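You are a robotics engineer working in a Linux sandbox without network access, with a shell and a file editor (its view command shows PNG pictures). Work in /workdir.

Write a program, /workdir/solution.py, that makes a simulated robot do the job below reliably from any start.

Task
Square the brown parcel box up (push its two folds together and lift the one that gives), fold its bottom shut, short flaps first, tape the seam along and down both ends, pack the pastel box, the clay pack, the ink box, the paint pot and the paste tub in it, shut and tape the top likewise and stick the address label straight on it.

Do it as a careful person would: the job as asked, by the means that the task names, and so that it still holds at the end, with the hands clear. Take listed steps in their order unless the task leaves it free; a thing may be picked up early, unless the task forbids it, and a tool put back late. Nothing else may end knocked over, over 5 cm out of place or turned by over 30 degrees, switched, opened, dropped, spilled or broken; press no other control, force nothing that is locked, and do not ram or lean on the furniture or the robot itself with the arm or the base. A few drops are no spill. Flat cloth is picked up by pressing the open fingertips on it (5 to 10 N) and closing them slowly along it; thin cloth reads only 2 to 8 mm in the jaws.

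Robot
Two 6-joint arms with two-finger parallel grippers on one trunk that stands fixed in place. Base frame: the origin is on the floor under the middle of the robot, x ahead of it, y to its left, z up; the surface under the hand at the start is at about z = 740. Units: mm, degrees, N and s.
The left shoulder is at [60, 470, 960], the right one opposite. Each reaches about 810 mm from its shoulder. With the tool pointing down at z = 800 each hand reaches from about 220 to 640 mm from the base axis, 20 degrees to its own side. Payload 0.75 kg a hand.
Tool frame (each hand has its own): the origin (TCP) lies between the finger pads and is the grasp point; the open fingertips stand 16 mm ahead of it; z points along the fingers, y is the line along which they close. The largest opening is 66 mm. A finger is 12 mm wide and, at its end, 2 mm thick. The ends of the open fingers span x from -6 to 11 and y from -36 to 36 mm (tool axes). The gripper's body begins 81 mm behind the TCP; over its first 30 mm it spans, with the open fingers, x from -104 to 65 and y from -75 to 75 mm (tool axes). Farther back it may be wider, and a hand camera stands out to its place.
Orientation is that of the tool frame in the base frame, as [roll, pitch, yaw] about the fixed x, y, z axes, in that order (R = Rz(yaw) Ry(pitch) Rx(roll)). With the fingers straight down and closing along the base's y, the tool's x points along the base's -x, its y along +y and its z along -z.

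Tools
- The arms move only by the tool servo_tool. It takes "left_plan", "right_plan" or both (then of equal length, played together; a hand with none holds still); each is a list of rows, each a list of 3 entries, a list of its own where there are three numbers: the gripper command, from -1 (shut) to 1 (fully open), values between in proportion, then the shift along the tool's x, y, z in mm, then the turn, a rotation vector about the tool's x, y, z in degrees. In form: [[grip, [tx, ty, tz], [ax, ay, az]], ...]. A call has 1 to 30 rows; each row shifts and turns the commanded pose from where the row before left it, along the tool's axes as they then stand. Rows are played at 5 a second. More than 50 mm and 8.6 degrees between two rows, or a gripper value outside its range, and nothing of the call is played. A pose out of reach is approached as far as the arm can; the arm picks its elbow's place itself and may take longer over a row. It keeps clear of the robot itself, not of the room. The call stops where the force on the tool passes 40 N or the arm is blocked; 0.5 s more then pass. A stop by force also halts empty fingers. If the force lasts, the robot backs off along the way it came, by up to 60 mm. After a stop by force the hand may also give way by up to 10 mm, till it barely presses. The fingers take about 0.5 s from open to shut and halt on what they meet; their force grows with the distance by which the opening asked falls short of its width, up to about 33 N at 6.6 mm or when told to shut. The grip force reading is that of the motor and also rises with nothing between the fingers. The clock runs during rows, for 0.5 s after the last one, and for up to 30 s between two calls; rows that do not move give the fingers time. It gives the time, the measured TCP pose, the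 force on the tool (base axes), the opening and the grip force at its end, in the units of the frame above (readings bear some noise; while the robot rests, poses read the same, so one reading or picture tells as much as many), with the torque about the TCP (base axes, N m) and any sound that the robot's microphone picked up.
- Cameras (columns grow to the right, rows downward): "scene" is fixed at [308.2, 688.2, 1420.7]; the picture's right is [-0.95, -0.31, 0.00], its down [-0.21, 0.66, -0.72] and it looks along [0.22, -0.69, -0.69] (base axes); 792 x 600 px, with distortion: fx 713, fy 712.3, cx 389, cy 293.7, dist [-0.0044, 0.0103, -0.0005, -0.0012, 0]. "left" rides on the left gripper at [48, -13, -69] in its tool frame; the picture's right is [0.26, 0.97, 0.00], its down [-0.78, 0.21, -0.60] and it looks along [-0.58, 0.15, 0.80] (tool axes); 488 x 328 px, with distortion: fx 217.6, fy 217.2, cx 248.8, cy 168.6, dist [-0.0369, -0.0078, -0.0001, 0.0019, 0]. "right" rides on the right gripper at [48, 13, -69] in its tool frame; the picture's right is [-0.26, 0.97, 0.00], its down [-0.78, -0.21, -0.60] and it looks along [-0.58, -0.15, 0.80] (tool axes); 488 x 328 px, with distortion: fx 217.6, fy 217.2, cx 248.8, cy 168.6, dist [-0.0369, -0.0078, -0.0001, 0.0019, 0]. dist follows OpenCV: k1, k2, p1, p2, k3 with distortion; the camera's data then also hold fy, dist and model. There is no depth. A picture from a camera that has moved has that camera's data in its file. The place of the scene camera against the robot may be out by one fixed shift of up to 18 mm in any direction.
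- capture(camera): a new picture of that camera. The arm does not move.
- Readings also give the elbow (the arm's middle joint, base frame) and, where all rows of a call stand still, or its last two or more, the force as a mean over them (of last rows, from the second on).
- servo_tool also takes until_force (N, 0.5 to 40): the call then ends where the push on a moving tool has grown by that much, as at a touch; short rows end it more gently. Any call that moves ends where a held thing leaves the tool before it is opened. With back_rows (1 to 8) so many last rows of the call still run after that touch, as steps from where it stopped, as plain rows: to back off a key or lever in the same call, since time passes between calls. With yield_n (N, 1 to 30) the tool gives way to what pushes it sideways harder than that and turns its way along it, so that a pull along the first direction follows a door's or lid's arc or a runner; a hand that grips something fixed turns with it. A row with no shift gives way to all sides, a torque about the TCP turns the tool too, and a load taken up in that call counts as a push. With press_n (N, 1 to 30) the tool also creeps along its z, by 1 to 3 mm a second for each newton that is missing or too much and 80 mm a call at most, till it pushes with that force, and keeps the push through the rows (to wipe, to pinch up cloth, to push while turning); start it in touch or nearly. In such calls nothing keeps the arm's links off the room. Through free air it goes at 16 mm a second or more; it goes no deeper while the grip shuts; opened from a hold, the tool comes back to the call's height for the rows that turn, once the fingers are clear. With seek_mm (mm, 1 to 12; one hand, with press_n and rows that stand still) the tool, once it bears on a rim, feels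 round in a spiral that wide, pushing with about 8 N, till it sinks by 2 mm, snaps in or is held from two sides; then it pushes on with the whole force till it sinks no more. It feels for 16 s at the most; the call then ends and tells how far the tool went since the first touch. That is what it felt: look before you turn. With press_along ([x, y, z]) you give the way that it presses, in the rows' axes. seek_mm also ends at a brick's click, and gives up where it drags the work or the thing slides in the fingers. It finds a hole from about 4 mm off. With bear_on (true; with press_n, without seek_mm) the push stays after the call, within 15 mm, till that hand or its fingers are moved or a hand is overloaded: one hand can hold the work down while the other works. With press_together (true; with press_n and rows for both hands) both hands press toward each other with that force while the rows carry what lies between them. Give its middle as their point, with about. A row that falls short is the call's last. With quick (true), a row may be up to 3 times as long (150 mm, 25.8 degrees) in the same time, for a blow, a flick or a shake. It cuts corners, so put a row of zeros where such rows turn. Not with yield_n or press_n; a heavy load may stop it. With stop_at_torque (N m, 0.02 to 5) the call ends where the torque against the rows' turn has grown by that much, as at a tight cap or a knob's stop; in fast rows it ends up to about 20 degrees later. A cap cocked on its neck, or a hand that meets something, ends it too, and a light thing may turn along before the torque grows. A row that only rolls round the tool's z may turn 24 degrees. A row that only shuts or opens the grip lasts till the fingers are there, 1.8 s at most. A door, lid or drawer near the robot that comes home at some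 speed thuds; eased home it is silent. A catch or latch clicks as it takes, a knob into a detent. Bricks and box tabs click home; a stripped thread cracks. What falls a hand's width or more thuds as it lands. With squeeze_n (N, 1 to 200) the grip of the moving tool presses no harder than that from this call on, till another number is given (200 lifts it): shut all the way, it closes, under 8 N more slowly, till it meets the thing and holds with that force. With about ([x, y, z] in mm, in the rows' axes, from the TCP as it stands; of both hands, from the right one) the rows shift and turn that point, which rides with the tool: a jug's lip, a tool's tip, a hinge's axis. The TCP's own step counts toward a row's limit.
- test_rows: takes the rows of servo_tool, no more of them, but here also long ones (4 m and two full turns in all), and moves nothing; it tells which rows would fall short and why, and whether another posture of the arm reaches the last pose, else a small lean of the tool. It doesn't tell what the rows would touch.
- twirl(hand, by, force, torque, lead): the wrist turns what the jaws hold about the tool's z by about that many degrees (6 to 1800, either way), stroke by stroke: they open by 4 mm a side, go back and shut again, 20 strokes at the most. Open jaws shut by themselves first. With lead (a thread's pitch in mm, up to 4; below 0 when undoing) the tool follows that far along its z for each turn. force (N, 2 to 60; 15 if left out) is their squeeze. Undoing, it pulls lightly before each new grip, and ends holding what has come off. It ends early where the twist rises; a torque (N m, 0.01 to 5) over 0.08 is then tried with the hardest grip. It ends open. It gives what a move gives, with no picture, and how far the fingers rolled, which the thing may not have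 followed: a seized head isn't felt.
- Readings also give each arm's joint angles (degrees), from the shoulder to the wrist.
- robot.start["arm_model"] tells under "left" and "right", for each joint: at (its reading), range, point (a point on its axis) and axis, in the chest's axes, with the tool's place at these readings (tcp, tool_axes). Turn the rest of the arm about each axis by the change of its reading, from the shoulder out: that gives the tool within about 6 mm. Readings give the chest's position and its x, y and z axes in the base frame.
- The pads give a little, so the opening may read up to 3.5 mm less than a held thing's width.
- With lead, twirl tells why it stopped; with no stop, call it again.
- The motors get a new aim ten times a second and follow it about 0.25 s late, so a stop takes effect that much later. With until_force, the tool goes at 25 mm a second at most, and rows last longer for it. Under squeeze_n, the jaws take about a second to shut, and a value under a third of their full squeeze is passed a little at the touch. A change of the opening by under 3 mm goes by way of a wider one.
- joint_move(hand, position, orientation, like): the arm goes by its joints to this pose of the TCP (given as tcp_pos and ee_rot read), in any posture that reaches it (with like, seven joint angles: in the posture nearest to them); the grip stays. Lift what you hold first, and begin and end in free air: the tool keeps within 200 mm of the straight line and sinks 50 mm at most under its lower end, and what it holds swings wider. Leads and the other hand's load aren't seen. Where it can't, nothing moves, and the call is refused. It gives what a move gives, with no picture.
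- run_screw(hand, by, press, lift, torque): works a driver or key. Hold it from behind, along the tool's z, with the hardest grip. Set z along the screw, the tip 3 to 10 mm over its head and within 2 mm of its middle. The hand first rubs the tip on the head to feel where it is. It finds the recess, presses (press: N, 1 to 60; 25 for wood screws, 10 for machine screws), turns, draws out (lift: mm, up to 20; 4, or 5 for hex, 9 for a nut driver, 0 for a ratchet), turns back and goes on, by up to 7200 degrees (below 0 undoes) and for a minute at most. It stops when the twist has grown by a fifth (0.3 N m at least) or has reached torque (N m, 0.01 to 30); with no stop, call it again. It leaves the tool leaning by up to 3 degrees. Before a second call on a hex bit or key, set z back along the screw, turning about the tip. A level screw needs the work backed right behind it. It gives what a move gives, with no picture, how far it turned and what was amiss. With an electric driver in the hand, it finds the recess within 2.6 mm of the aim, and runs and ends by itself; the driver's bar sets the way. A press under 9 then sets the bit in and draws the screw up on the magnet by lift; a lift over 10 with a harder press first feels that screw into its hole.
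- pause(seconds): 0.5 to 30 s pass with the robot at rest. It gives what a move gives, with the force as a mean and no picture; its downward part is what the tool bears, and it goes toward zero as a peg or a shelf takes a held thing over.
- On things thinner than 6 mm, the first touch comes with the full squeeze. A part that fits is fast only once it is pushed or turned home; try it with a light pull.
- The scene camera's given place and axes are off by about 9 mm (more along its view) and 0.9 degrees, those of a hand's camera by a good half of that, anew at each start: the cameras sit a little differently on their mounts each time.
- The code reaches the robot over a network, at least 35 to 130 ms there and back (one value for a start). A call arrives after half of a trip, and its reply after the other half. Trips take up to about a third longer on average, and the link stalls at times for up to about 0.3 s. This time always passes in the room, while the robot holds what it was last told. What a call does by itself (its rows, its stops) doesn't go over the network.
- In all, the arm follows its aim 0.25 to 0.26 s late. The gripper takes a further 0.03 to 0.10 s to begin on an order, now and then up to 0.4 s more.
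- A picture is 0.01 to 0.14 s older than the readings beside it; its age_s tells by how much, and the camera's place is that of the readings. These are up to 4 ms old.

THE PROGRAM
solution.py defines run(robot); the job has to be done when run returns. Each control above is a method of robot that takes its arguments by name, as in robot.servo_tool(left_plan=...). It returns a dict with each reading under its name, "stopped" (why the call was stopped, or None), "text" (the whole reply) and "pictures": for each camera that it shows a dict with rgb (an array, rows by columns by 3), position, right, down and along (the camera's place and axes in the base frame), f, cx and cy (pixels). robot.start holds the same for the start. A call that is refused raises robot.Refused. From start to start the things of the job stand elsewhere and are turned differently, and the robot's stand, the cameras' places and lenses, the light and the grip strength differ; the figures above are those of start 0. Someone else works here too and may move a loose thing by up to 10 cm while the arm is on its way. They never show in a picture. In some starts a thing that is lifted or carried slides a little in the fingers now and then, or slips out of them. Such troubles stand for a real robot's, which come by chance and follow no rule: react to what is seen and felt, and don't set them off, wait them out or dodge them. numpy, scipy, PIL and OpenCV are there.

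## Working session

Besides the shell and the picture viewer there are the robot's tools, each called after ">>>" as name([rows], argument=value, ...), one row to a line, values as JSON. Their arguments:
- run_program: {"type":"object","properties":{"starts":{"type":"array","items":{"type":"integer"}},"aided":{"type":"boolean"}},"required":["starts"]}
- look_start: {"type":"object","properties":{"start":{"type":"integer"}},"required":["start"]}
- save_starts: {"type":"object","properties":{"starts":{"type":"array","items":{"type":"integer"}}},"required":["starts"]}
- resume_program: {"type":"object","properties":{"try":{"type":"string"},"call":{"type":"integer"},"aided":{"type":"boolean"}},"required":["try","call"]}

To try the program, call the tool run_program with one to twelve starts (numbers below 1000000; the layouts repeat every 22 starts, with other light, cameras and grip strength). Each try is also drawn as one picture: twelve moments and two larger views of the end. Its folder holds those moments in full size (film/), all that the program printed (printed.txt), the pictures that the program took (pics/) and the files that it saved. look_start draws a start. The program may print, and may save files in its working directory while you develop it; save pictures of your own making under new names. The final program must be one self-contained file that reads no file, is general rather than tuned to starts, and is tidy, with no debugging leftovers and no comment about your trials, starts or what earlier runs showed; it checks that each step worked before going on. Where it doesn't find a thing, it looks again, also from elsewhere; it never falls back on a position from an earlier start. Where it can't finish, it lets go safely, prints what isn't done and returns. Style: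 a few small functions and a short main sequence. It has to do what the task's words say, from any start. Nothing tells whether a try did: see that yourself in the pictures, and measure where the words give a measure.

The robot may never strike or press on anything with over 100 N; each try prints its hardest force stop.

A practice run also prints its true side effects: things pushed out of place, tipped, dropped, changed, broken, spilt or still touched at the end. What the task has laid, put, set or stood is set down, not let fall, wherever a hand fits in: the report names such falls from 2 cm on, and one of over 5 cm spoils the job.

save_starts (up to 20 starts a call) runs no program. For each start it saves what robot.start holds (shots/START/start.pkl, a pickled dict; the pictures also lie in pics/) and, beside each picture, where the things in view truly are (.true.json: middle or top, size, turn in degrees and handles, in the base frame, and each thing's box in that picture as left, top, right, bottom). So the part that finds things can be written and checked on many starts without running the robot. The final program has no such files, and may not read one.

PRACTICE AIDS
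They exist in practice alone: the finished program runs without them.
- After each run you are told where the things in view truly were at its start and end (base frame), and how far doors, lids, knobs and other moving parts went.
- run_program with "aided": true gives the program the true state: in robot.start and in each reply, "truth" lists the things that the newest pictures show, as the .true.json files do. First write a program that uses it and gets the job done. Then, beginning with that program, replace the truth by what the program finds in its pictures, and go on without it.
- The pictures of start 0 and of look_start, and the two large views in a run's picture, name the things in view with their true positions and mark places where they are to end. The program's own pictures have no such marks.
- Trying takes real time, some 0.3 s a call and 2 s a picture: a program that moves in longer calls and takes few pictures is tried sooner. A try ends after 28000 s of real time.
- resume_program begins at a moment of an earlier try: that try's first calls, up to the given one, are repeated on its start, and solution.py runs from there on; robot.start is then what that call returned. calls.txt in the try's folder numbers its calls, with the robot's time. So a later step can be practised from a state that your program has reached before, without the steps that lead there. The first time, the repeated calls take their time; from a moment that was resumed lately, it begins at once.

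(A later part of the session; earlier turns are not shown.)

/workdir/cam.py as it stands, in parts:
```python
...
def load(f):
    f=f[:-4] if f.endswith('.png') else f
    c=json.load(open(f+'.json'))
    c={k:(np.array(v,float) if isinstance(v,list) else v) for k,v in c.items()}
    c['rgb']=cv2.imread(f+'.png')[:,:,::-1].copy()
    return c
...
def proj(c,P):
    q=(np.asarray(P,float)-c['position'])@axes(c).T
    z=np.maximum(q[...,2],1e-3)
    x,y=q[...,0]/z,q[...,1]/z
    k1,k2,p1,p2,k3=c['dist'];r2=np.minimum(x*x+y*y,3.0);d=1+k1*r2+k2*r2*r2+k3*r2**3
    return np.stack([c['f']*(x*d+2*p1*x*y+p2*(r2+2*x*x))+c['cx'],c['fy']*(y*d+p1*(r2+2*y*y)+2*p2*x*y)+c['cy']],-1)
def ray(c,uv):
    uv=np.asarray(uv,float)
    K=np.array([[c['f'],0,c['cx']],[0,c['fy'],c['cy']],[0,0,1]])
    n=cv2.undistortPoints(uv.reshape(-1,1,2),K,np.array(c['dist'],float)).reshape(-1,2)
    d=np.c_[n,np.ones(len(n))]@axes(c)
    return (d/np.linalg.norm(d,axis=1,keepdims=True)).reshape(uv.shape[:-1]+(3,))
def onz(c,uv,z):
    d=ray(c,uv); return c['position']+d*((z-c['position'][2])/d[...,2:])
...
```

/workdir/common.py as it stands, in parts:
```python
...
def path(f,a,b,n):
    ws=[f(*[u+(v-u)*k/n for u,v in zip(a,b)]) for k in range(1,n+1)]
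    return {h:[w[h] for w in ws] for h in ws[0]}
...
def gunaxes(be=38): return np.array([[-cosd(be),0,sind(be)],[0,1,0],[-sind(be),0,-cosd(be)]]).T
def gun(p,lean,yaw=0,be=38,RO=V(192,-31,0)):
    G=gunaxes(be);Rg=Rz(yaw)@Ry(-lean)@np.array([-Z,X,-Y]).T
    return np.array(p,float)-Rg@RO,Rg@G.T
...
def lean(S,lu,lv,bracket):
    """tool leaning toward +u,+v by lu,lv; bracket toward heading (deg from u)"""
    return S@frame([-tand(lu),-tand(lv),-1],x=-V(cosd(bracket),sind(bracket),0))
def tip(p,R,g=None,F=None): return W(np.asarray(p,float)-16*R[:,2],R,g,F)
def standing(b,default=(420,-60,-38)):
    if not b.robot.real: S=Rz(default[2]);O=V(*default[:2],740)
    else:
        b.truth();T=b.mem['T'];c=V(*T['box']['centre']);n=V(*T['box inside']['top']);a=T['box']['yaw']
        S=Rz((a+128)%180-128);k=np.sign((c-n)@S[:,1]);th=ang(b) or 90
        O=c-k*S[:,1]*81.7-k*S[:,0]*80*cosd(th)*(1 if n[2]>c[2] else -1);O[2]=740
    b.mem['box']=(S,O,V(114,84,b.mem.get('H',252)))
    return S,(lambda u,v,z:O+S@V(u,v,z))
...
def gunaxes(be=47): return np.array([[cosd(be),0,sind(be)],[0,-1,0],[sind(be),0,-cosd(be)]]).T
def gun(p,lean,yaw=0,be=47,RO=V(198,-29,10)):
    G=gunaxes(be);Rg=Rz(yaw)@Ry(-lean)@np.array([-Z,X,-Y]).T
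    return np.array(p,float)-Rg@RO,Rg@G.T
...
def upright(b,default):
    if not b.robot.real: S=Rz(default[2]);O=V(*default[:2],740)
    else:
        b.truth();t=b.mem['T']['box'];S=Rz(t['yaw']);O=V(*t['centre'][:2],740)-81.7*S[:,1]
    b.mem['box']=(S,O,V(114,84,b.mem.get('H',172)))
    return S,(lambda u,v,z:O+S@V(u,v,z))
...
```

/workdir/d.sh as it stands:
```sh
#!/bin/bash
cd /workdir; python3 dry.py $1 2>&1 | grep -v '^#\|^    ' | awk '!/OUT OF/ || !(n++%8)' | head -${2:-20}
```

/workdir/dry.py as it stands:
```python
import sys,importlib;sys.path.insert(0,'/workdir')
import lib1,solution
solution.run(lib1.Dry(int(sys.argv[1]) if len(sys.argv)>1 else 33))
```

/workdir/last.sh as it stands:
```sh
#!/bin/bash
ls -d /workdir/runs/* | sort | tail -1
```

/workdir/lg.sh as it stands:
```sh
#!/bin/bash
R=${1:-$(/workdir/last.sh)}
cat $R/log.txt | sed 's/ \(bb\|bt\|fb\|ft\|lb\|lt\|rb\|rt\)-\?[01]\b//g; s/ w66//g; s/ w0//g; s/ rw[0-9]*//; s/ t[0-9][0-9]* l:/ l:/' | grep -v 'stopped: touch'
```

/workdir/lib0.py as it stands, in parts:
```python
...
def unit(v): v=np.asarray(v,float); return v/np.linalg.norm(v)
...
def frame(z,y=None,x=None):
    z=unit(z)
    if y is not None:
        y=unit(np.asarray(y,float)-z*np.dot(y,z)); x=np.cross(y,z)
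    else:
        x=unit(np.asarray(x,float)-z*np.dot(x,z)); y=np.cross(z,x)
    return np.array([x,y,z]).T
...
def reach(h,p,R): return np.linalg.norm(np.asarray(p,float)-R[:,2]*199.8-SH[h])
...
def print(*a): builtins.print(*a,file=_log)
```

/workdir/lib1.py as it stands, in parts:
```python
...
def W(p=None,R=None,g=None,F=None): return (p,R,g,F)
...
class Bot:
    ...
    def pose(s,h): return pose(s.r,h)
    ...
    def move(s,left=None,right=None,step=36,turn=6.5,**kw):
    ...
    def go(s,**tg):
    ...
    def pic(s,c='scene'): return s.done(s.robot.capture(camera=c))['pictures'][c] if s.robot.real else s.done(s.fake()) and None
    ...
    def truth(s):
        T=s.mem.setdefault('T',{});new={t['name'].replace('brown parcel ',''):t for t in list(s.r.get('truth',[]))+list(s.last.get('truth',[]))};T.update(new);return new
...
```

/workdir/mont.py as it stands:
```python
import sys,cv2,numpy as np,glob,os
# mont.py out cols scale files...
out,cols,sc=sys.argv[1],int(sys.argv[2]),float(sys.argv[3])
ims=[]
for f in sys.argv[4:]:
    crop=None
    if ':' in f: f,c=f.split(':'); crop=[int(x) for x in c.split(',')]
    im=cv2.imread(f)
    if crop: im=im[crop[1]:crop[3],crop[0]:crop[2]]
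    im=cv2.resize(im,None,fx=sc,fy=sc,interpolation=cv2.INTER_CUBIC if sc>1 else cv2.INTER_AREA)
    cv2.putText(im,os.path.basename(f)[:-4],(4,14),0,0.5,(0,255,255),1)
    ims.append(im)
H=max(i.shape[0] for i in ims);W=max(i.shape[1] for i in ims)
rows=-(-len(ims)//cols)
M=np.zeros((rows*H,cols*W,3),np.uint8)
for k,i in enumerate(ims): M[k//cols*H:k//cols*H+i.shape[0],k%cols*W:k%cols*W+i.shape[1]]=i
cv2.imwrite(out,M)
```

View /workdir/v/a.png

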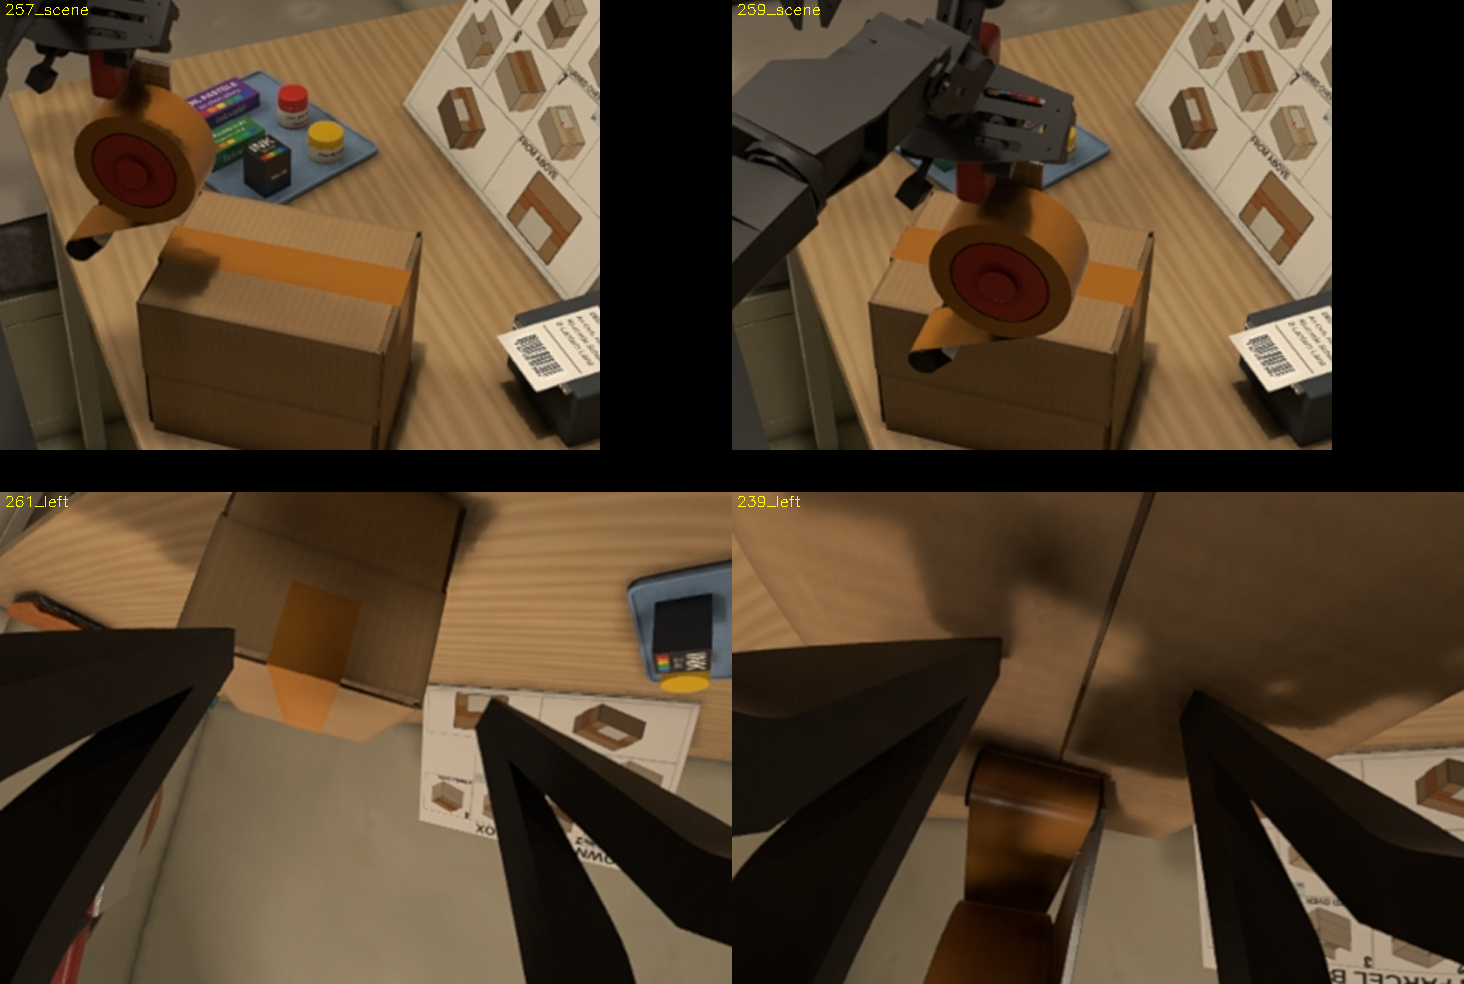

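```bash
cd /workdir; cat > t9.py <<'E'
from common import *
import cam,builtins
def show(f,O,psi,pt,H,out):
    c=cam.load(f);S=Rz(psi);im=cv2.resize(c['rgb'][:,:,::-1].copy(),None,fx=2,fy=2)
    L=lambda a,b,col:cv2.polylines(im,[(cam.proj(c,V(*O,740)+np.linspace(a,b,20)@S.T)*2).astype(np.int32)],False,col,1)
    L((-30,0,H),(113,0,H),(0,255,0));L((113,-83,H),(113,83,H),(0,255,0))
    L(V(*pt)-24*Y,V(*pt)+24*Y,(255,255,0));L(V(*pt),V(*pt)+30*Z,(255,255,0))
    cv2.imwrite(out,im)
show('runs/068_start33/pics/542_left.png',(397.7,-21.3),-32,(139.8,9.5,129.5),95,'v/b1.png')
show('runs/068_start33/pics/550_left.png',(397.7,-21.3),-32,(109.7,-19.4,76),95,'v/b2.png')
show('runs/059_start33/pics/239_left.png',(415,-57),-38,(51.1,-.8,181.9),176,'v/b3.png')
E
python3 t9.py; python3 mont.py v/a.png 3 1 v/b1.png:250,250,750,656 v/b2.png:250,250,750,656 v/b3.png:250,250,750,656
```

```text
(no output)
```

View /workdir/v/a.png

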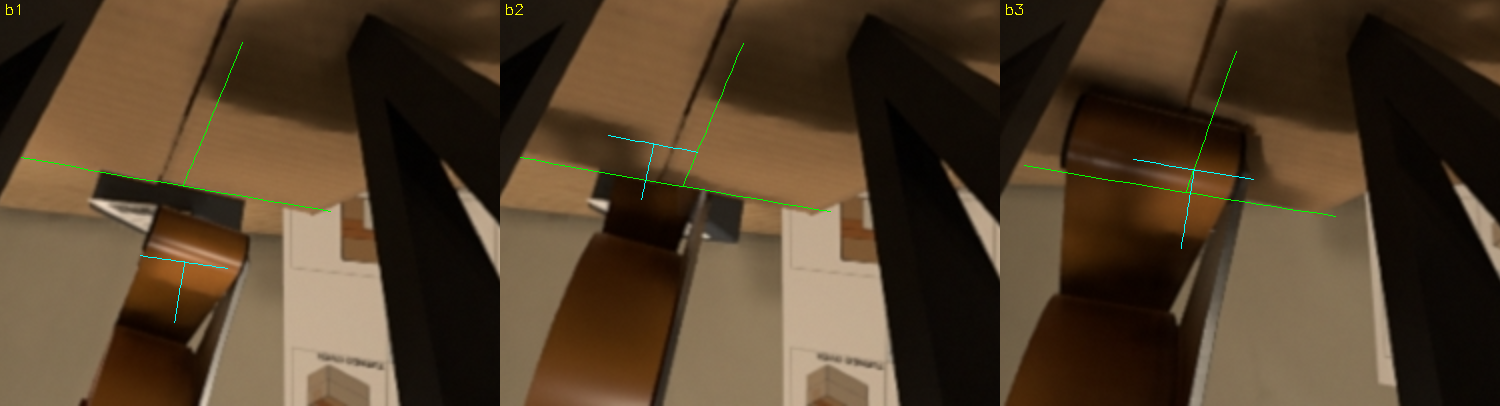

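```bash
cd /workdir; cat > t8.py <<'E'
from common import *
import cam,builtins,json
pr=builtins.print
def tri(*rays):
    A=sum(np.eye(3)-np.outer(d,d) for o,d in rays);b=sum((np.eye(3)-np.outer(d,d))@o for o,d in rays);p=np.linalg.solve(A,b)
    return p,[round(np.linalg.norm(np.cross(p-o,d)),1) for o,d in rays]
P='runs/068_start33/pics/';s=cam.load(P+'541_scene.png');l=cam.load(P+'542_left.png');S=Rz(-32);O=V(397.7,-21.3,740)
for uv in((200,240),(247.5,251)):
    p,e=tri((s['position'],cam.ray(s,(455.3,348.7))),(l['position'],cam.ray(l,uv)));pr((p-O)@S,e)
pr('cam',(l['position']-O)@S,(s['position']-O)@S)
for u,v in((113,-83),(113,83),(113,0)): pr(cam.proj(s,O+S@V(u,v,95)))
l=cam.load('runs/059_start33/pics/239_left.png');S=Rz(-38);O=V(415,-57,740);pr((l['position']-O)@S,[(cam.onz(l,uv,916)-O)@S for uv in((160,172),(245,187))])
E
python3 t8.py; python3 mont.py v/a.png 2 2.4 runs/068_start33/pics/541_scene.png:380,200,620,440 runs/068_start33/pics/546_scene.png:380,200,620,440
```

```text
[152.7 -12.1 113.9] [np.float64(0.4), np.float64(0.4)]
[150.3  30.1 103. ] [np.float64(21.1), np.float64(21.1)]
cam [-116.4  -12.7  154.1] [ 192.3 -815.6  893.6]
[420.1 391.5]
[434.9 311.8]
[427.9 349.5]
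[-117.    -9.6  232.7] [array([ 13.4, -45.3, 176. ]), array([ 12.1,   9.3, 176. ])]
```

View /workdir/v/a.png

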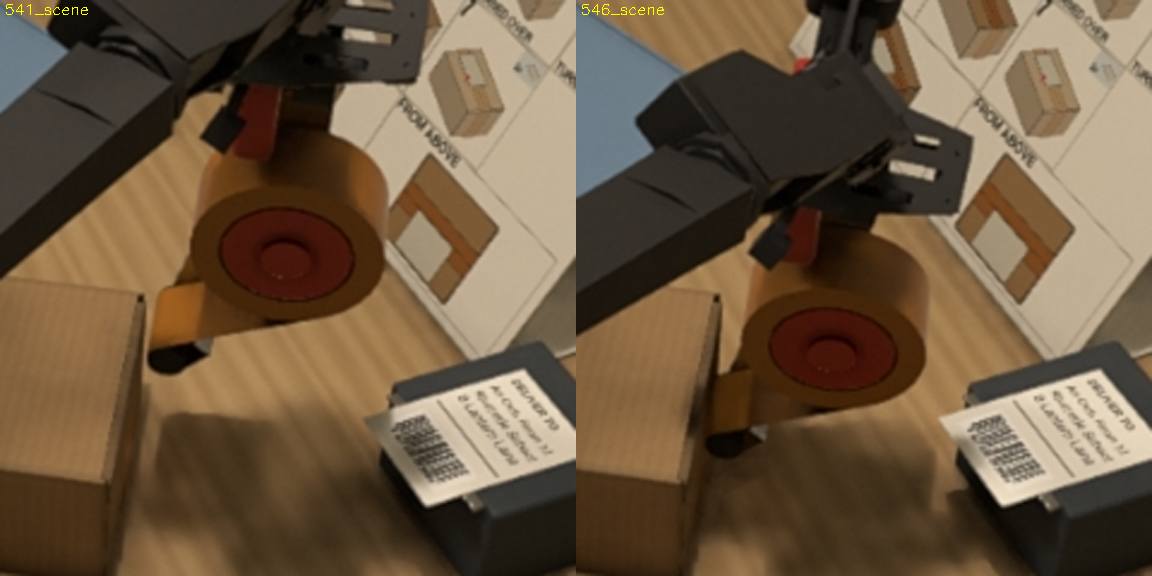

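```bash
cd /workdir; cat > solution.py <<'E'
import sys,time; sys.path.insert(0,'/workdir')
from common import *
@safe
def run(robot):
    b=Bot(robot,('059_start33',206));b.mem['H']=176
    S,P=standing(b,(428,-73,-38));u_=S[:,0];psi=math.degrees(math.atan2(u_[1],u_[0]));A=b.A['right'];h=176;O=P(0,0,0);print(O,psi)
    def tg(tag):
        b.pic('left');b.pic();b.show(tag,'r');t=b.truth().get('red tape gun');p,R=b.pose('right')
        print('    roller read',(p+R@A.at-O)@S,'tilt',t and (t['tilt'],t['yaw'],(V(*t['centre'])-p)@R),'T',b.r['right_wrist_torque'])
    g=lambda u,z,l,F=None,v=8:W(*gun(P(u,v,h+z),l,psi),None,F)
    b.go(left=W(P(0,230,330),lean(S,0,50,-90),1))
    b.move(right=g(60,40,0));b.pic('right');tg('free')
    b.move(right=g(60,10,0),step=8);tg('10')
    b.move(right=g(60,0,0),step=8);tg('0')
    for F in (3,6,12): b.move(right=g(60,0,0,-F*Z));tg(f'F{F}')
    b.move(right=g(0,0,0),step=6);tg('roll')
    b.move(right=g(0,0,0,-6*Z));tg('6')
    b.move(right=g(-50,0,0),step=6);tg('roll')
E
./d.sh 33
```

```text
[428. -73. 740.] -38.0
OUT OF REACH go left [ 569.6  108.2 1070. ] 692.5421072898043
EXC RuntimeError('reach') [('run', 11), ('go', 120)]
```

```bash
cd /workdir; sed -i "s/b.go(left=W(P(0,230,330),lean(S,0,50,-90),1))/b.go(left=W(P(-10,190,250),lean(S,-5,50,-90),1))/" solution.py; ./d.sh 33
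```

```text
[428. -73. 740.] -38.0
OUT OF REACH go left [537.1  82.9 990. ] 639.3374487957336
EXC RuntimeError('reach') [('run', 11), ('go', 120)]
```

```bash
cd /workdir; cat >> common.py <<'E'
def camframe(h):
    s=1 if h=='right' else -1
    return V(48,13*s,-69),frame([-.58,-.15*s,.8],x=[-.26*s,.97,0])
def look(h,eye,target,up=0):
    """tool pose that puts the camera at eye, the target `up` degrees above the picture's middle"""
    c,K=camframe(h);best=None
    for a in range(0,360,10):
        R=frame(np.asarray(target,float)-eye,x=unit(np.cross(Z,np.asarray(target,float)-eye+1e-3*X)))@Rz(a)@Rx(-up)@K.T;p=eye-R@c
        q=ik(h,p,R)
        if q is None: continue
        m=min(604-reach(h,p,R),np.minimum(q-LO,HI-q).min(),q[4]-8,30)-abs(q[5])/100
        if best is None or m>best[0]: best=(m,p,R)
    return W(*best[1:],1)
E
sed -i "s/b.go(left=W(P(-10,190,250),lean(S,-5,50,-90),1))/b.go(left=look('left',P(-70,220,270),P(20,0,220),15))/" solution.py; ./d.sh 33
```

```text
[428. -73. 740.] -38.0
```

>>> resume_program(try="059_start33", call=206, aided=true)

```text
start 33: the program ran to its end; ended at 392 s after 30 calls; force stops 0; side effects: pc gun is still touched; picture: runs/069_start33/film.png
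truly, at the start (base frame, mm): brown parcel box middle [465.0, -25.0, 742.0], turned -90.0 degrees; pastel box middle [524.0, 411.0, 757.0], turned 19.0 degrees; brown parcel box inside top [425.0, -25.0, 823.0], turned -90.0 degrees; clay pack middle [508.0, 320.0, 760.0], turned 19.0 degrees; ink box middle [529.0, 243.0, 773.0], turned 19.0 degrees; paint pot middle [607.0, 355.0, 769.0], turned 109.0 degrees; paste tub middle [619.0, 274.0, 764.0], turned 109.0 degrees; address label middle [679.0, -180.0, 815.0], turned -90.0 degrees; goods tray middle [550.0, 335.0, 745.0], turned 19.0 degrees; brown parcel box front bottom flap middle [379.0, -25.0, 742.0], turned to 0.0 degrees (shut 90.0, open 0.0); brown parcel box left bottom flap middle [383.0, 5.0, 748.0], turned to 0.0 degrees (shut 90.0, open 0.0); brown parcel box back bottom flap middle [379.0, -185.0, 751.0], turned to 0.0 degrees (shut 90.0, open 0.0); brown parcel box right bottom flap middle [383.0, -215.0, 745.0], turned to -0.0 degrees (shut 90.0, open 0.0); brown parcel box left wall middle [465.0, 5.0, 748.0], turned to 2.0 degrees (shut 90.0, open 0.0); brown parcel box back wall middle [465.0, -185.0, 751.0], turned to 178.0 degrees (shut 90.0, open 0.0); brown parcel box right wall middle [465.0, -215.0, 745.0], turned to 2.0 degrees (shut 90.0, open 0.0)
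truly, at the end (base frame, mm): brown parcel box middle [477.0, -5.0, 866.0], turned 142.0 degrees; pastel box middle [524.0, 411.0, 757.0], turned 19.0 degrees; brown parcel box inside top [427.0, -70.0, 906.0], turned 142.0 degrees; clay pack middle [508.0, 320.0, 760.0], turned 19.0 degrees; ink box middle [529.0, 243.0, 773.0], turned 19.0 degrees; paint pot middle [607.0, 355.0, 769.0], turned 109.0 degrees; paste tub middle [619.0, 274.0, 764.0], turned 109.0 degrees; address label middle [679.0, -180.0, 815.0], turned -90.0 degrees; red tape gun middle [429.0, -77.0, 1065.0], turned 141.0 degrees; brown parcel box front bottom flap middle [452.0, -37.0, 912.0], turned to 90.3 degrees (shut 90.0, open 0.0); brown parcel box right bottom flap middle [370.0, -26.0, 908.0], turned to 90.0 degrees (shut 90.0, open 0.0); brown parcel box right wall middle [338.0, -1.0, 866.0], turned to 89.8 degrees (shut 90.0, open 0.0); brown parcel box left bottom flap middle [483.0, -113.0, 908.0], turned to 90.0 degrees (shut 90.0, open 0.0); brown parcel box back bottom flap middle [401.0, -102.0, 912.0], turned to 90.3 degrees (shut 90.0, open 0.0); brown parcel box front top flap middle [477.0, -4.0, 780.0], turned to -0.8 degrees (shut 90.0, open 0.0); brown parcel box left wall middle [515.0, -138.0, 866.0], turned to 89.8 degrees (shut 90.0, open 0.0)
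truly, parts that move: brown parcel box front bottom flap turns from 90 (shut) to 0 (open) degrees: 0 at the start, 0 to 90.3 on the way, 90.3 at the end; brown parcel box left bottom flap turns from 90 (shut) to 0 (open) degrees: 0 at the start, 0 to 90 on the way, 90 at the end; brown parcel box back bottom flap turns from 90 (shut) to 0 (open) degrees: 0 at the start, 0 to 90.3 on the way, 90.3 at the end; brown parcel box right bottom flap turns from 90 (shut) to 0 (open) degrees: -0 at the start, -0 to 90 on the way, 90 at the end; brown parcel box left wall turns from 90 (shut) to 0 (open) degrees: 2 at the start, 2 to 89.8 on the way, 89.8 at the end; brown parcel box back wall turns from 90 (shut) to 0 (open) degrees: 178 at the start, 90.2 to 178 on the way, 90.2 at the end; brown parcel box right wall turns from 90 (shut) to 0 (open) degrees: 2 at the start, 2 to 89.8 on the way, 89.8 at the end; brown parcel box front top flap turns from 90 (shut) to 0 (open) degrees: -1.4 at the start, -3.3 to -0.6 on the way, -0.8 at the end
```

```bash
cd /workdir; ./lg.sh | sed 's/ [a-z][btw]90//g'; P=$(./last.sh)/pics; python3 mont.py v/a.png 3 1 $(ls $P/*left.png | tail -9)
```

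```text
[425.5 -70.2 740. ] -38.0
#212 free t375 r:[506 -115 1159] e[0 -4 5] F[-4 -4 -8] w22 | box[476 -6 866] y142 t90
    roller read [ 60.3   6.8 220.9] tilt (90, 135.0, array([ 50.2, -18.1,  35.8])) T [0.11, -0.08, -0.05]
#215 10 t377 r:[508 -113 1126] e[2 -3 2] F[8 5 -1] w22 | box[476 -6 866] y142 t90
    roller read [ 59.6   8.8 188.5] tilt (90, 140.0, array([ 51. , -18.2,  35.4])) T [-0.01, 0.08, 0.03]
  #216 heard: rip
#218 0 t379 r:[507 -114 1126] e[0 -3 12] F[6 3 3] w22 | box[477 -5 866] y142 t90
    roller read [ 58.1  11.9 188.9] tilt (91, 119.0, array([ 51.4, -17.3,  35.2])) T [-0.08, 0.31, 0.06]
#221 F3 t380 r:[506 -115 1126] e[-1 -4 12] F[5 3 4] w22 | box[477 -5 866] y142 t90
    roller read [ 58.1  11.2 188.9] tilt (91, 118.0, array([ 51.7, -17.1,  34.9])) T [0.29, 0.15, -0.05]
#224 F6 t382 r:[504 -116 1126] e[-2 -5 12] F[2 2 5] w22 | box[477 -5 866] y142 t90
    roller read [ 58.2   7.6 188.6] tilt (91, 124.0, array([ 51.7, -17.2,  34.8])) T [0.53, 0.33, -0.1]
#227 F12 t383 r:[503 -119 1125] e[-3 -8 11] F[2 2 11] w22 | box[474 -8 866] y142 t90 ft-3
    roller read [ 62.3   2.4 187.1] tilt (90, 137.0, array([ 51.5, -16.2,  35.4])) T [0.8, 0.44, -0.12]
  #228 heard: rip
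#230 roll t386 r:[464 -90 1127] e[4 -16 13] F[4 0 14] w22 | box[476 -6 866] y142 t90 ft-2
    roller read [ 21.1  -1.9 187.6] tilt (89, 179.0, array([ 51.7, -17.4,  35.6])) T [0.07, 0.41, 0.02]
  #231 heard: rip
#233 6 t388 r:[460 -85 1126] e[1 -11 12] F[2 1 5] w22 | box[477 -5 866] y142 t90
    roller read [ 10.1   2.6 187.2] tilt (90, 147.0, array([ 52. , -17.3,  34.5])) T [-0.04, 0.24, 0.03]
  #234 heard: rip
#236 roll t391 r:[423 -55 1126] e[3 -12 12] F[4 4 8] w22 | box[477 -5 866] y142 t90
    roller read [-38.7   4.4 187.2] tilt (90, 141.0, array([ 52.1, -18.1,  34.2])) T [0.09, 0.34, 0.02]
```

View /workdir/v/a.png

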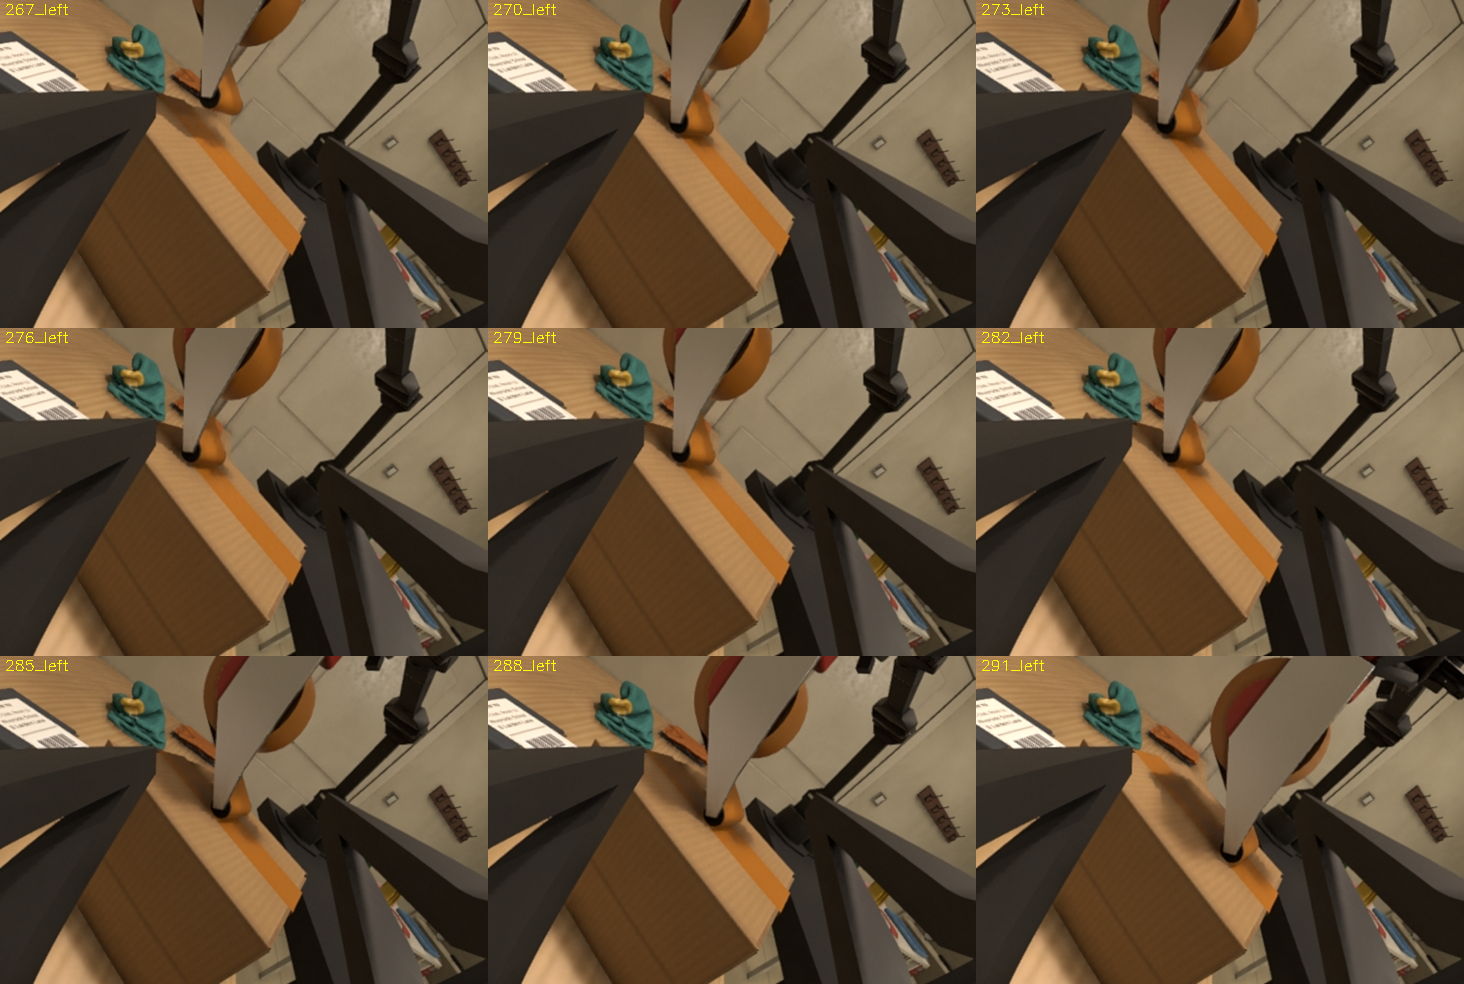

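```bash
cd /workdir; cat > t8.py <<'E'
from common import *
import cam,builtins,json
pr=builtins.print
P='runs/069_start33/pics/';S=Rz(-38);O=V(425.5,-70.2,740)
for n,uv in((270,(191,125)),(282,(195,128)),(285,(221,155)),(288,(226,162)),(291,(256,200))):
    l=cam.load(P+f'{n}_left.png');pr(n,(cam.onz(l,uv,740+187)-O)@S,[(cam.onz(l,c,916)-O)@S for c in((268,292),(305,218))])
E
python3 t8.py;P=runs/069_start33/pics; python3 mont.py v/a.png 2 1.5 $P/266_right.png runs/068_start33/pics/538_right.png runs/059_start33/pics/245_scene.png:150,100,640,430 $P/292_scene.png:150,100,640,430
```

```text
270 [ 46.   40.9 187. ] [array([-106.1,  100.2,  176. ]), array([-104.1,  -36.9,  176. ])]
282 [ 42.2  38.4 187. ] [array([-105.8,  100. ,  176. ]), array([-103.7,  -37.4,  176. ])]
285 [  2.8  36.6 187. ] [array([-105.6,  100. ,  176. ]), array([-103.5,  -37.2,  176. ])]
288 [ -6.5  39.  187. ] [array([-105.5,  100. ,  176. ]), array([-103.3,  -37.1,  176. ])]
291 [-53.3  46.8 187. ] [array([-105.3,  100.2,  176. ]), array([-103.1,  -36.7,  176. ])]
```

View /workdir/v/a.png

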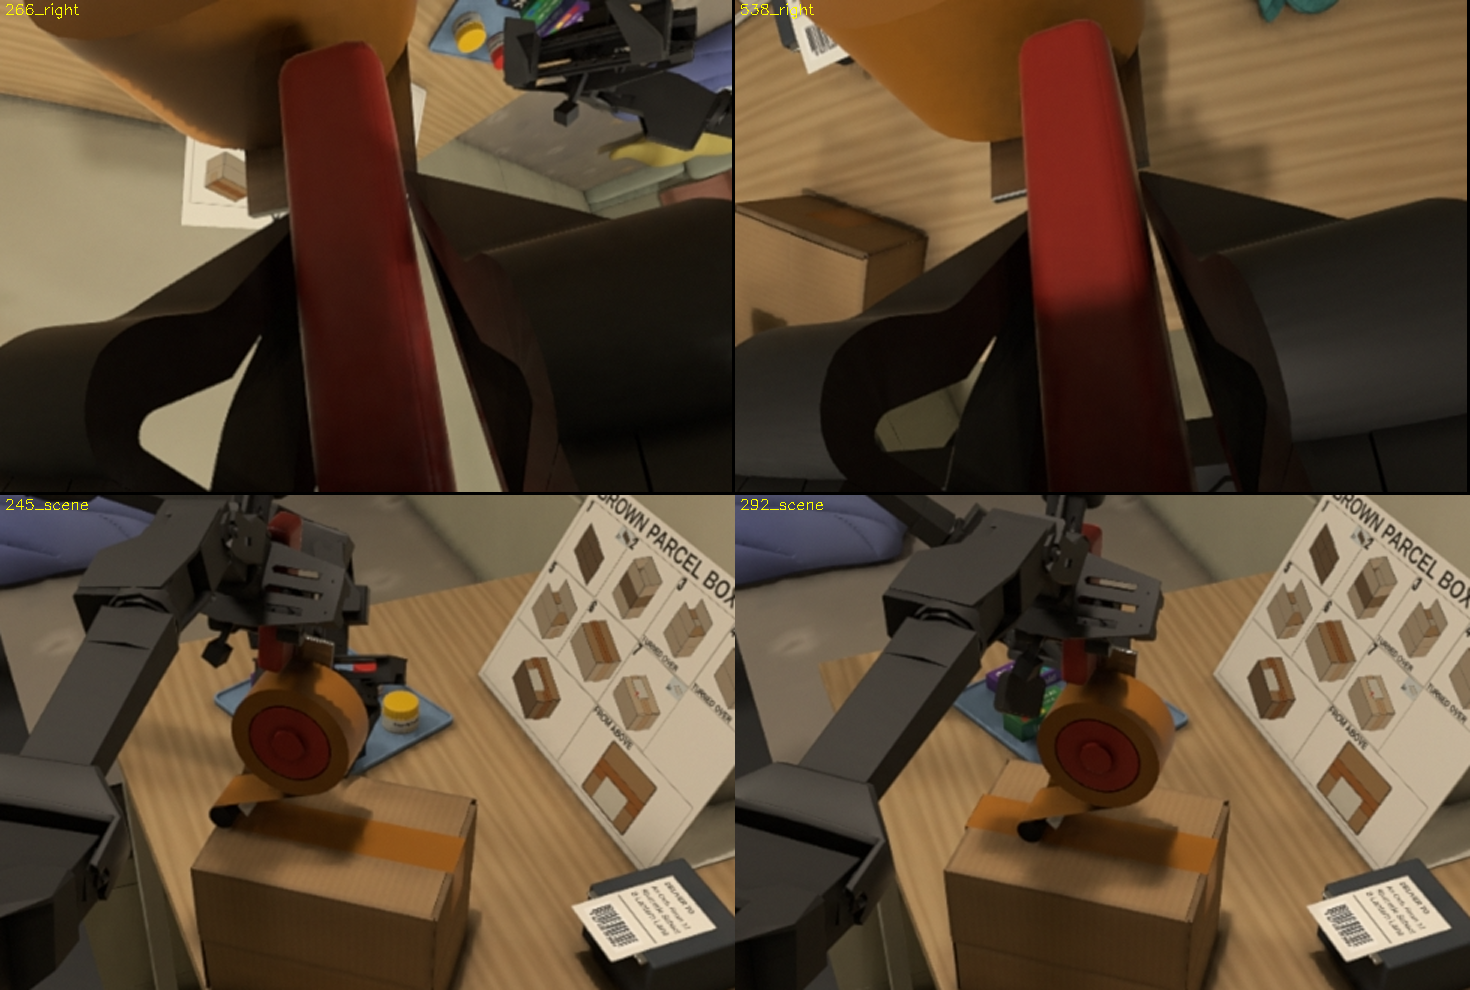

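```bash
cd /workdir; cat >> common.py <<'E'
def tape(b,S,P,H,first,l0,last,push=5.5):
    u_=S[:,0];psi=math.degrees(math.atan2(u_[1],u_[0]));A=b.A['right'];h=H+4;O=P(0,0,h);be=47;RO=V(198,-29,10)
    def rd(): p,R=b.pose('right');return (p+R@gunaxes(be)@RO-O)@S
    def tg(tag):
        t=b.truth().get('red tape gun');bx=b.truth().get('box',{})
        print(f'#{b.n}',tag,'roller',rd().round(),'tilt',t and t['tilt'],'w',b.r['right_width'],'box',bx.get('centre'),bx.get('yaw'))
    g=lambda u,z,l,F=None,v=8:W(*gun(P(u,v,h+z),l,psi,be,RO),None,F)
    b.go(right=W(*gun(P(170,-50,h+70),-8,psi)));b.move(right=g(150,40,0));b.pic();tg('near')
    if b.robot.real: be-=b.truth()['red tape gun']['tilt']-90
    A.at=gunaxes(be)@RO
    b.move(right=g(150,40,0));b.pic();b.pic('left');tg('near')
    b.move(right=g(150,-first,l0),step=15);b.move(right=g(128,-first,l0),step=6)
    b.move(right=g(125,-first,l0,-push*u_),left=W(F=-12*Z+3*u_));b.pic();tg('wall')
    b.move(right=g(125,-10,l0),step=4);tg('up');wall=rd()[0]
    for z in range(-6,45,4):
        b.move(right=g(125,z,l0));tg(z)
        if rd()[0]<wall-8: break
    b.pic();b.pic('left');u,_,z0=rd();z0-=3
    b.move(right=g(u-3,z0,l0,-8*Z-1*u_),left=W(F=-12*Z));tg('on top')
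    b.move(right=g(65,z0,5,-12*Z),step=5);b.pic();b.pic('left');tg('65')
    b.move(right=g(35,z0,8,-10*Z),step=5);b.pic();b.pic('left');tg('35')
    RL=lean(S,-10,40,-100)
    b.move(left=W(P(-60,0,h+54),F=0*Z))
    b.move(left=tip(P(-30,50,h+39),RL,0));b.move(left=tip(P(-30,48,h-8),RL,F=-10*Z),step=10)
    b.move(right=g(-80,z0,12,-10*Z),step=6);b.pic();tg('mid');top=rd()[2]
    for u in range(-88,-170,-7):
        b.move(right=g(u,z0,14,-7*Z));tg(u)
        if rd()[2]<top-5: break
    b.pic();b.pic('left');e=rd()[0]
    b.move(right=[g(e-3,top-3,14,0*Z),g(e-10,top,52)],step=5,turn=4);b.pic();tg('turned')
    b.move(right=g(e-12,top-25,56,v=0),step=5);b.pic();tg('round')
    b.move(right=g(e-5,top-25,56,5*u_,0),left=W(F=-10*Z-2*u_));b.pic();tg('wall')
    b.move(right=g(e-5,top-last,56,v=0),step=4);b.pic();tg('down')
    for l in (50,44,38,32,26):
        r=b.move(right=g(e-5,top-last-1,l,3*u_,0),turn=3)
        if 'snap' in r['text']: break
    tg(l)
    b.move(right=g(-145,top-last,l,0*Z),left=W(F=-10*Z),step=6);b.move(right=g(-155,top-last+10,20),left=[W(F=0*Z),W(P(-30,110,h+54))]);b.move(right=g(-155,40,0,v=-40),left=W(V(330,280,1000)));b.pic()
    b.move(right=g(0,70,0,v=-150));b.pic();tg('free')
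E
cat > solution.py <<'E'
import sys,time; sys.path.insert(0,'/workdir')
from common import *
@safe
def run(robot):
    b=Bot(robot,('068_start33',463));b.mem['H']=95
    S,P=upright(b,(397,-22,-32));print(P(0,0,0))
    tape(b,S,P,91,34,-5,62)
    b.go(left=W(P(-230,20,160),lean(S,-45,0,0),1));b.pic('left')
E
./d.sh 33
```

```text
[397. -22. 740.]
```

>>> resume_program(try="068_start33", call=463, aided=true)

```text
start 33: the program ran to its end; ended at 847 s after 63 calls; force stops 0; side effects: pc gun is still touched; picture: runs/070_start33/film.png
truly, at the start (base frame, mm): brown parcel box middle [465.0, -25.0, 742.0], turned -90.0 degrees; pastel box middle [524.0, 411.0, 757.0], turned 19.0 degrees; brown parcel box inside top [425.0, -25.0, 823.0], turned -90.0 degrees; clay pack middle [508.0, 320.0, 760.0], turned 19.0 degrees; ink box middle [529.0, 243.0, 773.0], turned 19.0 degrees; paint pot middle [607.0, 355.0, 769.0], turned 109.0 degrees; paste tub middle [619.0, 274.0, 764.0], turned 109.0 degrees; address label middle [679.0, -180.0, 815.0], turned -90.0 degrees; goods tray middle [550.0, 335.0, 745.0], turned 19.0 degrees; brown parcel box front bottom flap middle [379.0, -25.0, 742.0], turned to 0.0 degrees (shut 90.0, open 0.0); brown parcel box left bottom flap middle [383.0, 5.0, 748.0], turned to 0.0 degrees (shut 90.0, open 0.0); brown parcel box back bottom flap middle [379.0, -185.0, 751.0], turned to 0.0 degrees (shut 90.0, open 0.0); brown parcel box right bottom flap middle [383.0, -215.0, 745.0], turned to -0.0 degrees (shut 90.0, open 0.0); brown parcel box left wall middle [465.0, 5.0, 748.0], turned to 2.0 degrees (shut 90.0, open 0.0); brown parcel box back wall middle [465.0, -185.0, 751.0], turned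 to 178.0 degrees (shut 90.0, open 0.0); brown parcel box right wall middle [465.0, -215.0, 745.0], turned to 2.0 degrees (shut 90.0, open 0.0)
truly, at the end (base frame, mm): brown parcel box middle [462.0, -43.0, 787.0], turned -12.0 degrees; address label middle [679.0, -180.0, 815.0], turned -90.0 degrees; red tape gun middle [357.0, -156.0, 1020.0], turned 70.0 degrees; brown parcel box back top flap middle [434.0, -180.0, 866.0], turned to 37.0 degrees (shut 90.0, open 0.0); brown parcel box left top flap middle [376.0, -109.0, 831.0], turned to 87.1 degrees (shut 90.0, open 0.0); brown parcel box front top flap middle [456.0, -74.0, 860.0], turned to 49.1 degrees (shut 90.0, open 0.0); brown parcel box left wall middle [336.0, -101.0, 787.0], turned to 89.9 degrees (shut 90.0, open 0.0); brown parcel box right top flap middle [515.0, -138.0, 831.0], turned to 87.0 degrees (shut 90.0, open 0.0); brown parcel box left bottom flap middle [376.0, -109.0, 745.0], turned to 89.7 degrees (shut 90.0, open 0.0); brown parcel box back wall middle [429.0, -204.0, 787.0], turned to 90.1 degrees (shut 90.0, open 0.0); brown parcel box back bottom flap middle [437.0, -164.0, 742.0], turned to 90.0 degrees (shut 90.0, open 0.0); brown parcel box right wall middle [555.0, -146.0, 787.0], turned to 89.9 degrees (shut 90.0, open 0.0); goods tray middle [550.0, 335.0, 745.0], turned 19.0 degrees
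truly, parts that move: brown parcel box front bottom flap turns from 90 (shut) to 0 (open) degrees: 0 at the start, 0 to 0 on the way, 0 at the end; brown parcel box left bottom flap turns from 90 (shut) to 0 (open) degrees: 0 at the start, 0 to 89.7 on the way, 89.7 at the end; brown parcel box back bottom flap turns from 90 (shut) to 0 (open) degrees: 0 at the start, 0 to 90 on the way, 90 at the end; brown parcel box right bottom flap turns from 90 (shut) to 0 (open) degrees: -0 at the start, -0 to -0 on the way, -0 at the end; brown parcel box left wall turns from 90 (shut) to 0 (open) degrees: 2 at the start, 2 to 89.9 on the way, 89.9 at the end; brown parcel box back wall turns from 90 (shut) to 0 (open) degrees: 178 at the start, 90.1 to 178 on the way, 90.1 at the end; brown parcel box right wall turns from 90 (shut) to 0 (open) degrees: 2 at the start, 2 to 89.9 on the way, 89.9 at the end; brown parcel box left top flap turns from 90 (shut) to 0 (open) degrees: 90 at the start, 87.1 to 90 on the way, 87.1 at the end
```

```bash
cd /workdir; ./lg.sh | sed 's/ [a-z][btw]90//g'; P=$(./last.sh)/pics; python3 mont.py v/a.png 4 1 $(ls $P/*scene.png | tail -12 | sed 's/$/:170,170,550,460/') $(ls $P/*left.png | tail -4 | sed 's/$/:50,30,430,320/')
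```

```text
[397.7 -21.3 740. ]
#466 near roller [146.  10.  45.] tilt 96 w 22.1 box [441.0, 48.0, 787.0] -32.0
#469 near roller [151.   9.  43.] tilt 102 w 22.1 box [441.0, 48.0, 787.0] -32.0
#473 wall roller [111.  16. -24.] tilt 102 w 23.5 box [441.0, 48.0, 787.0] -32.0
#474 up roller [110.  16.  -1.] tilt 102 w 23.5 box [441.0, 48.0, 787.0] -32.0
#475 -6 roller [110.  15.   4.] tilt 102 w 23.5 box [441.0, 48.0, 787.0] -32.0
#476 -2 roller [110.  15.   7.] tilt 102 w 23.5 box [441.0, 48.0, 787.0] -32.0
#477 2 roller [109.  16.  15.] tilt 102 w 23.6 box [441.0, 48.0, 787.0] -32.0
#478 6 roller [93. 22. 33.] tilt 103 w 23.6 box [441.0, 48.0, 787.0] -32.0
#481 on top roller [80.  1. 27.] tilt 100 w 21.5 box [441.0, 48.0, 787.0] -32.0
#484 65 roller [74. -5. 29.] tilt 101 w 21.5 box [441.0, 48.0, 787.0] -32.0
#487 35 roller [42. -3. 29.] tilt 102 w 21.5 box [441.0, 48.0, 787.0] -32.0
#492 mid roller [-22.  -6.  27.] tilt 100 w 22.7 box [441.0, 48.0, 787.0] -32.0
#493 -88 roller [-26.  -5.  26.] tilt 99 w 23.2 box [441.0, 48.0, 787.0] -32.0
#494 -95 roller [-27.  -5.  26.] tilt 98 w 23.2 box [441.0, 48.0, 787.0] -32.0
#495 -102 roller [-28.  -4.  26.] tilt 98 w 23.0 box [441.0, 48.0, 787.0] -32.0
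#496 -109 roller [-28.  -4.  26.] tilt 98 w 23.0 box [441.0, 48.0, 787.0] -32.0
#497 -116 roller [-29.  -4.  26.] tilt 98 w 23.1 box [441.0, 48.0, 787.0] -32.0
#498 -123 roller [-30.  -4.  26.] tilt 97 w 23.1 box [442.0, 48.0, 787.0] -32.0
#499 -130 roller [-31.  -4.  26.] tilt 97 w 23.2 box [442.0, 48.0, 787.0] -32.0
  stopped: stopped in row 1 (right hand): the arm was blocked; the commanded pose is now the measured one
#500 -137 roller [-25.  -4.  27.] tilt 97 w 22.7 box [442.0, 48.0, 787.0] -32.0
#501 -144 roller [-177.   -5.   23.] tilt 94 w 21.4 box [440.0, 48.0, 787.0] -32.0
#502 -151 roller [-166.   -3.   21.] tilt 94 w 21.4 box [440.0, 48.0, 787.0] -32.0
#507 turned roller [-183.   15.   41.] tilt 97 w 21.4 box [440.0, 47.0, 787.0] -32.0
#509 round roller [-184.    9.   16.] tilt 97 w 21.4 box [440.0, 47.0, 787.0] -32.0
#511 wall roller [-137.   14.   30.] tilt 96 w 21.4 box [442.0, 43.0, 787.0] -32.0
#513 down roller [-138.   16.   15.] tilt 95 w 21.4 box [442.0, 43.0, 787.0] -32.0
#518 26 roller [-141.   13.  -19.] tilt 97 w 21.4 box [442.0, 43.0, 787.0] -32.0
#524 free roller [ -12. -145.   71.] tilt 103 w 21.5 box [462.0, -43.0, 787.0] -12.0
```

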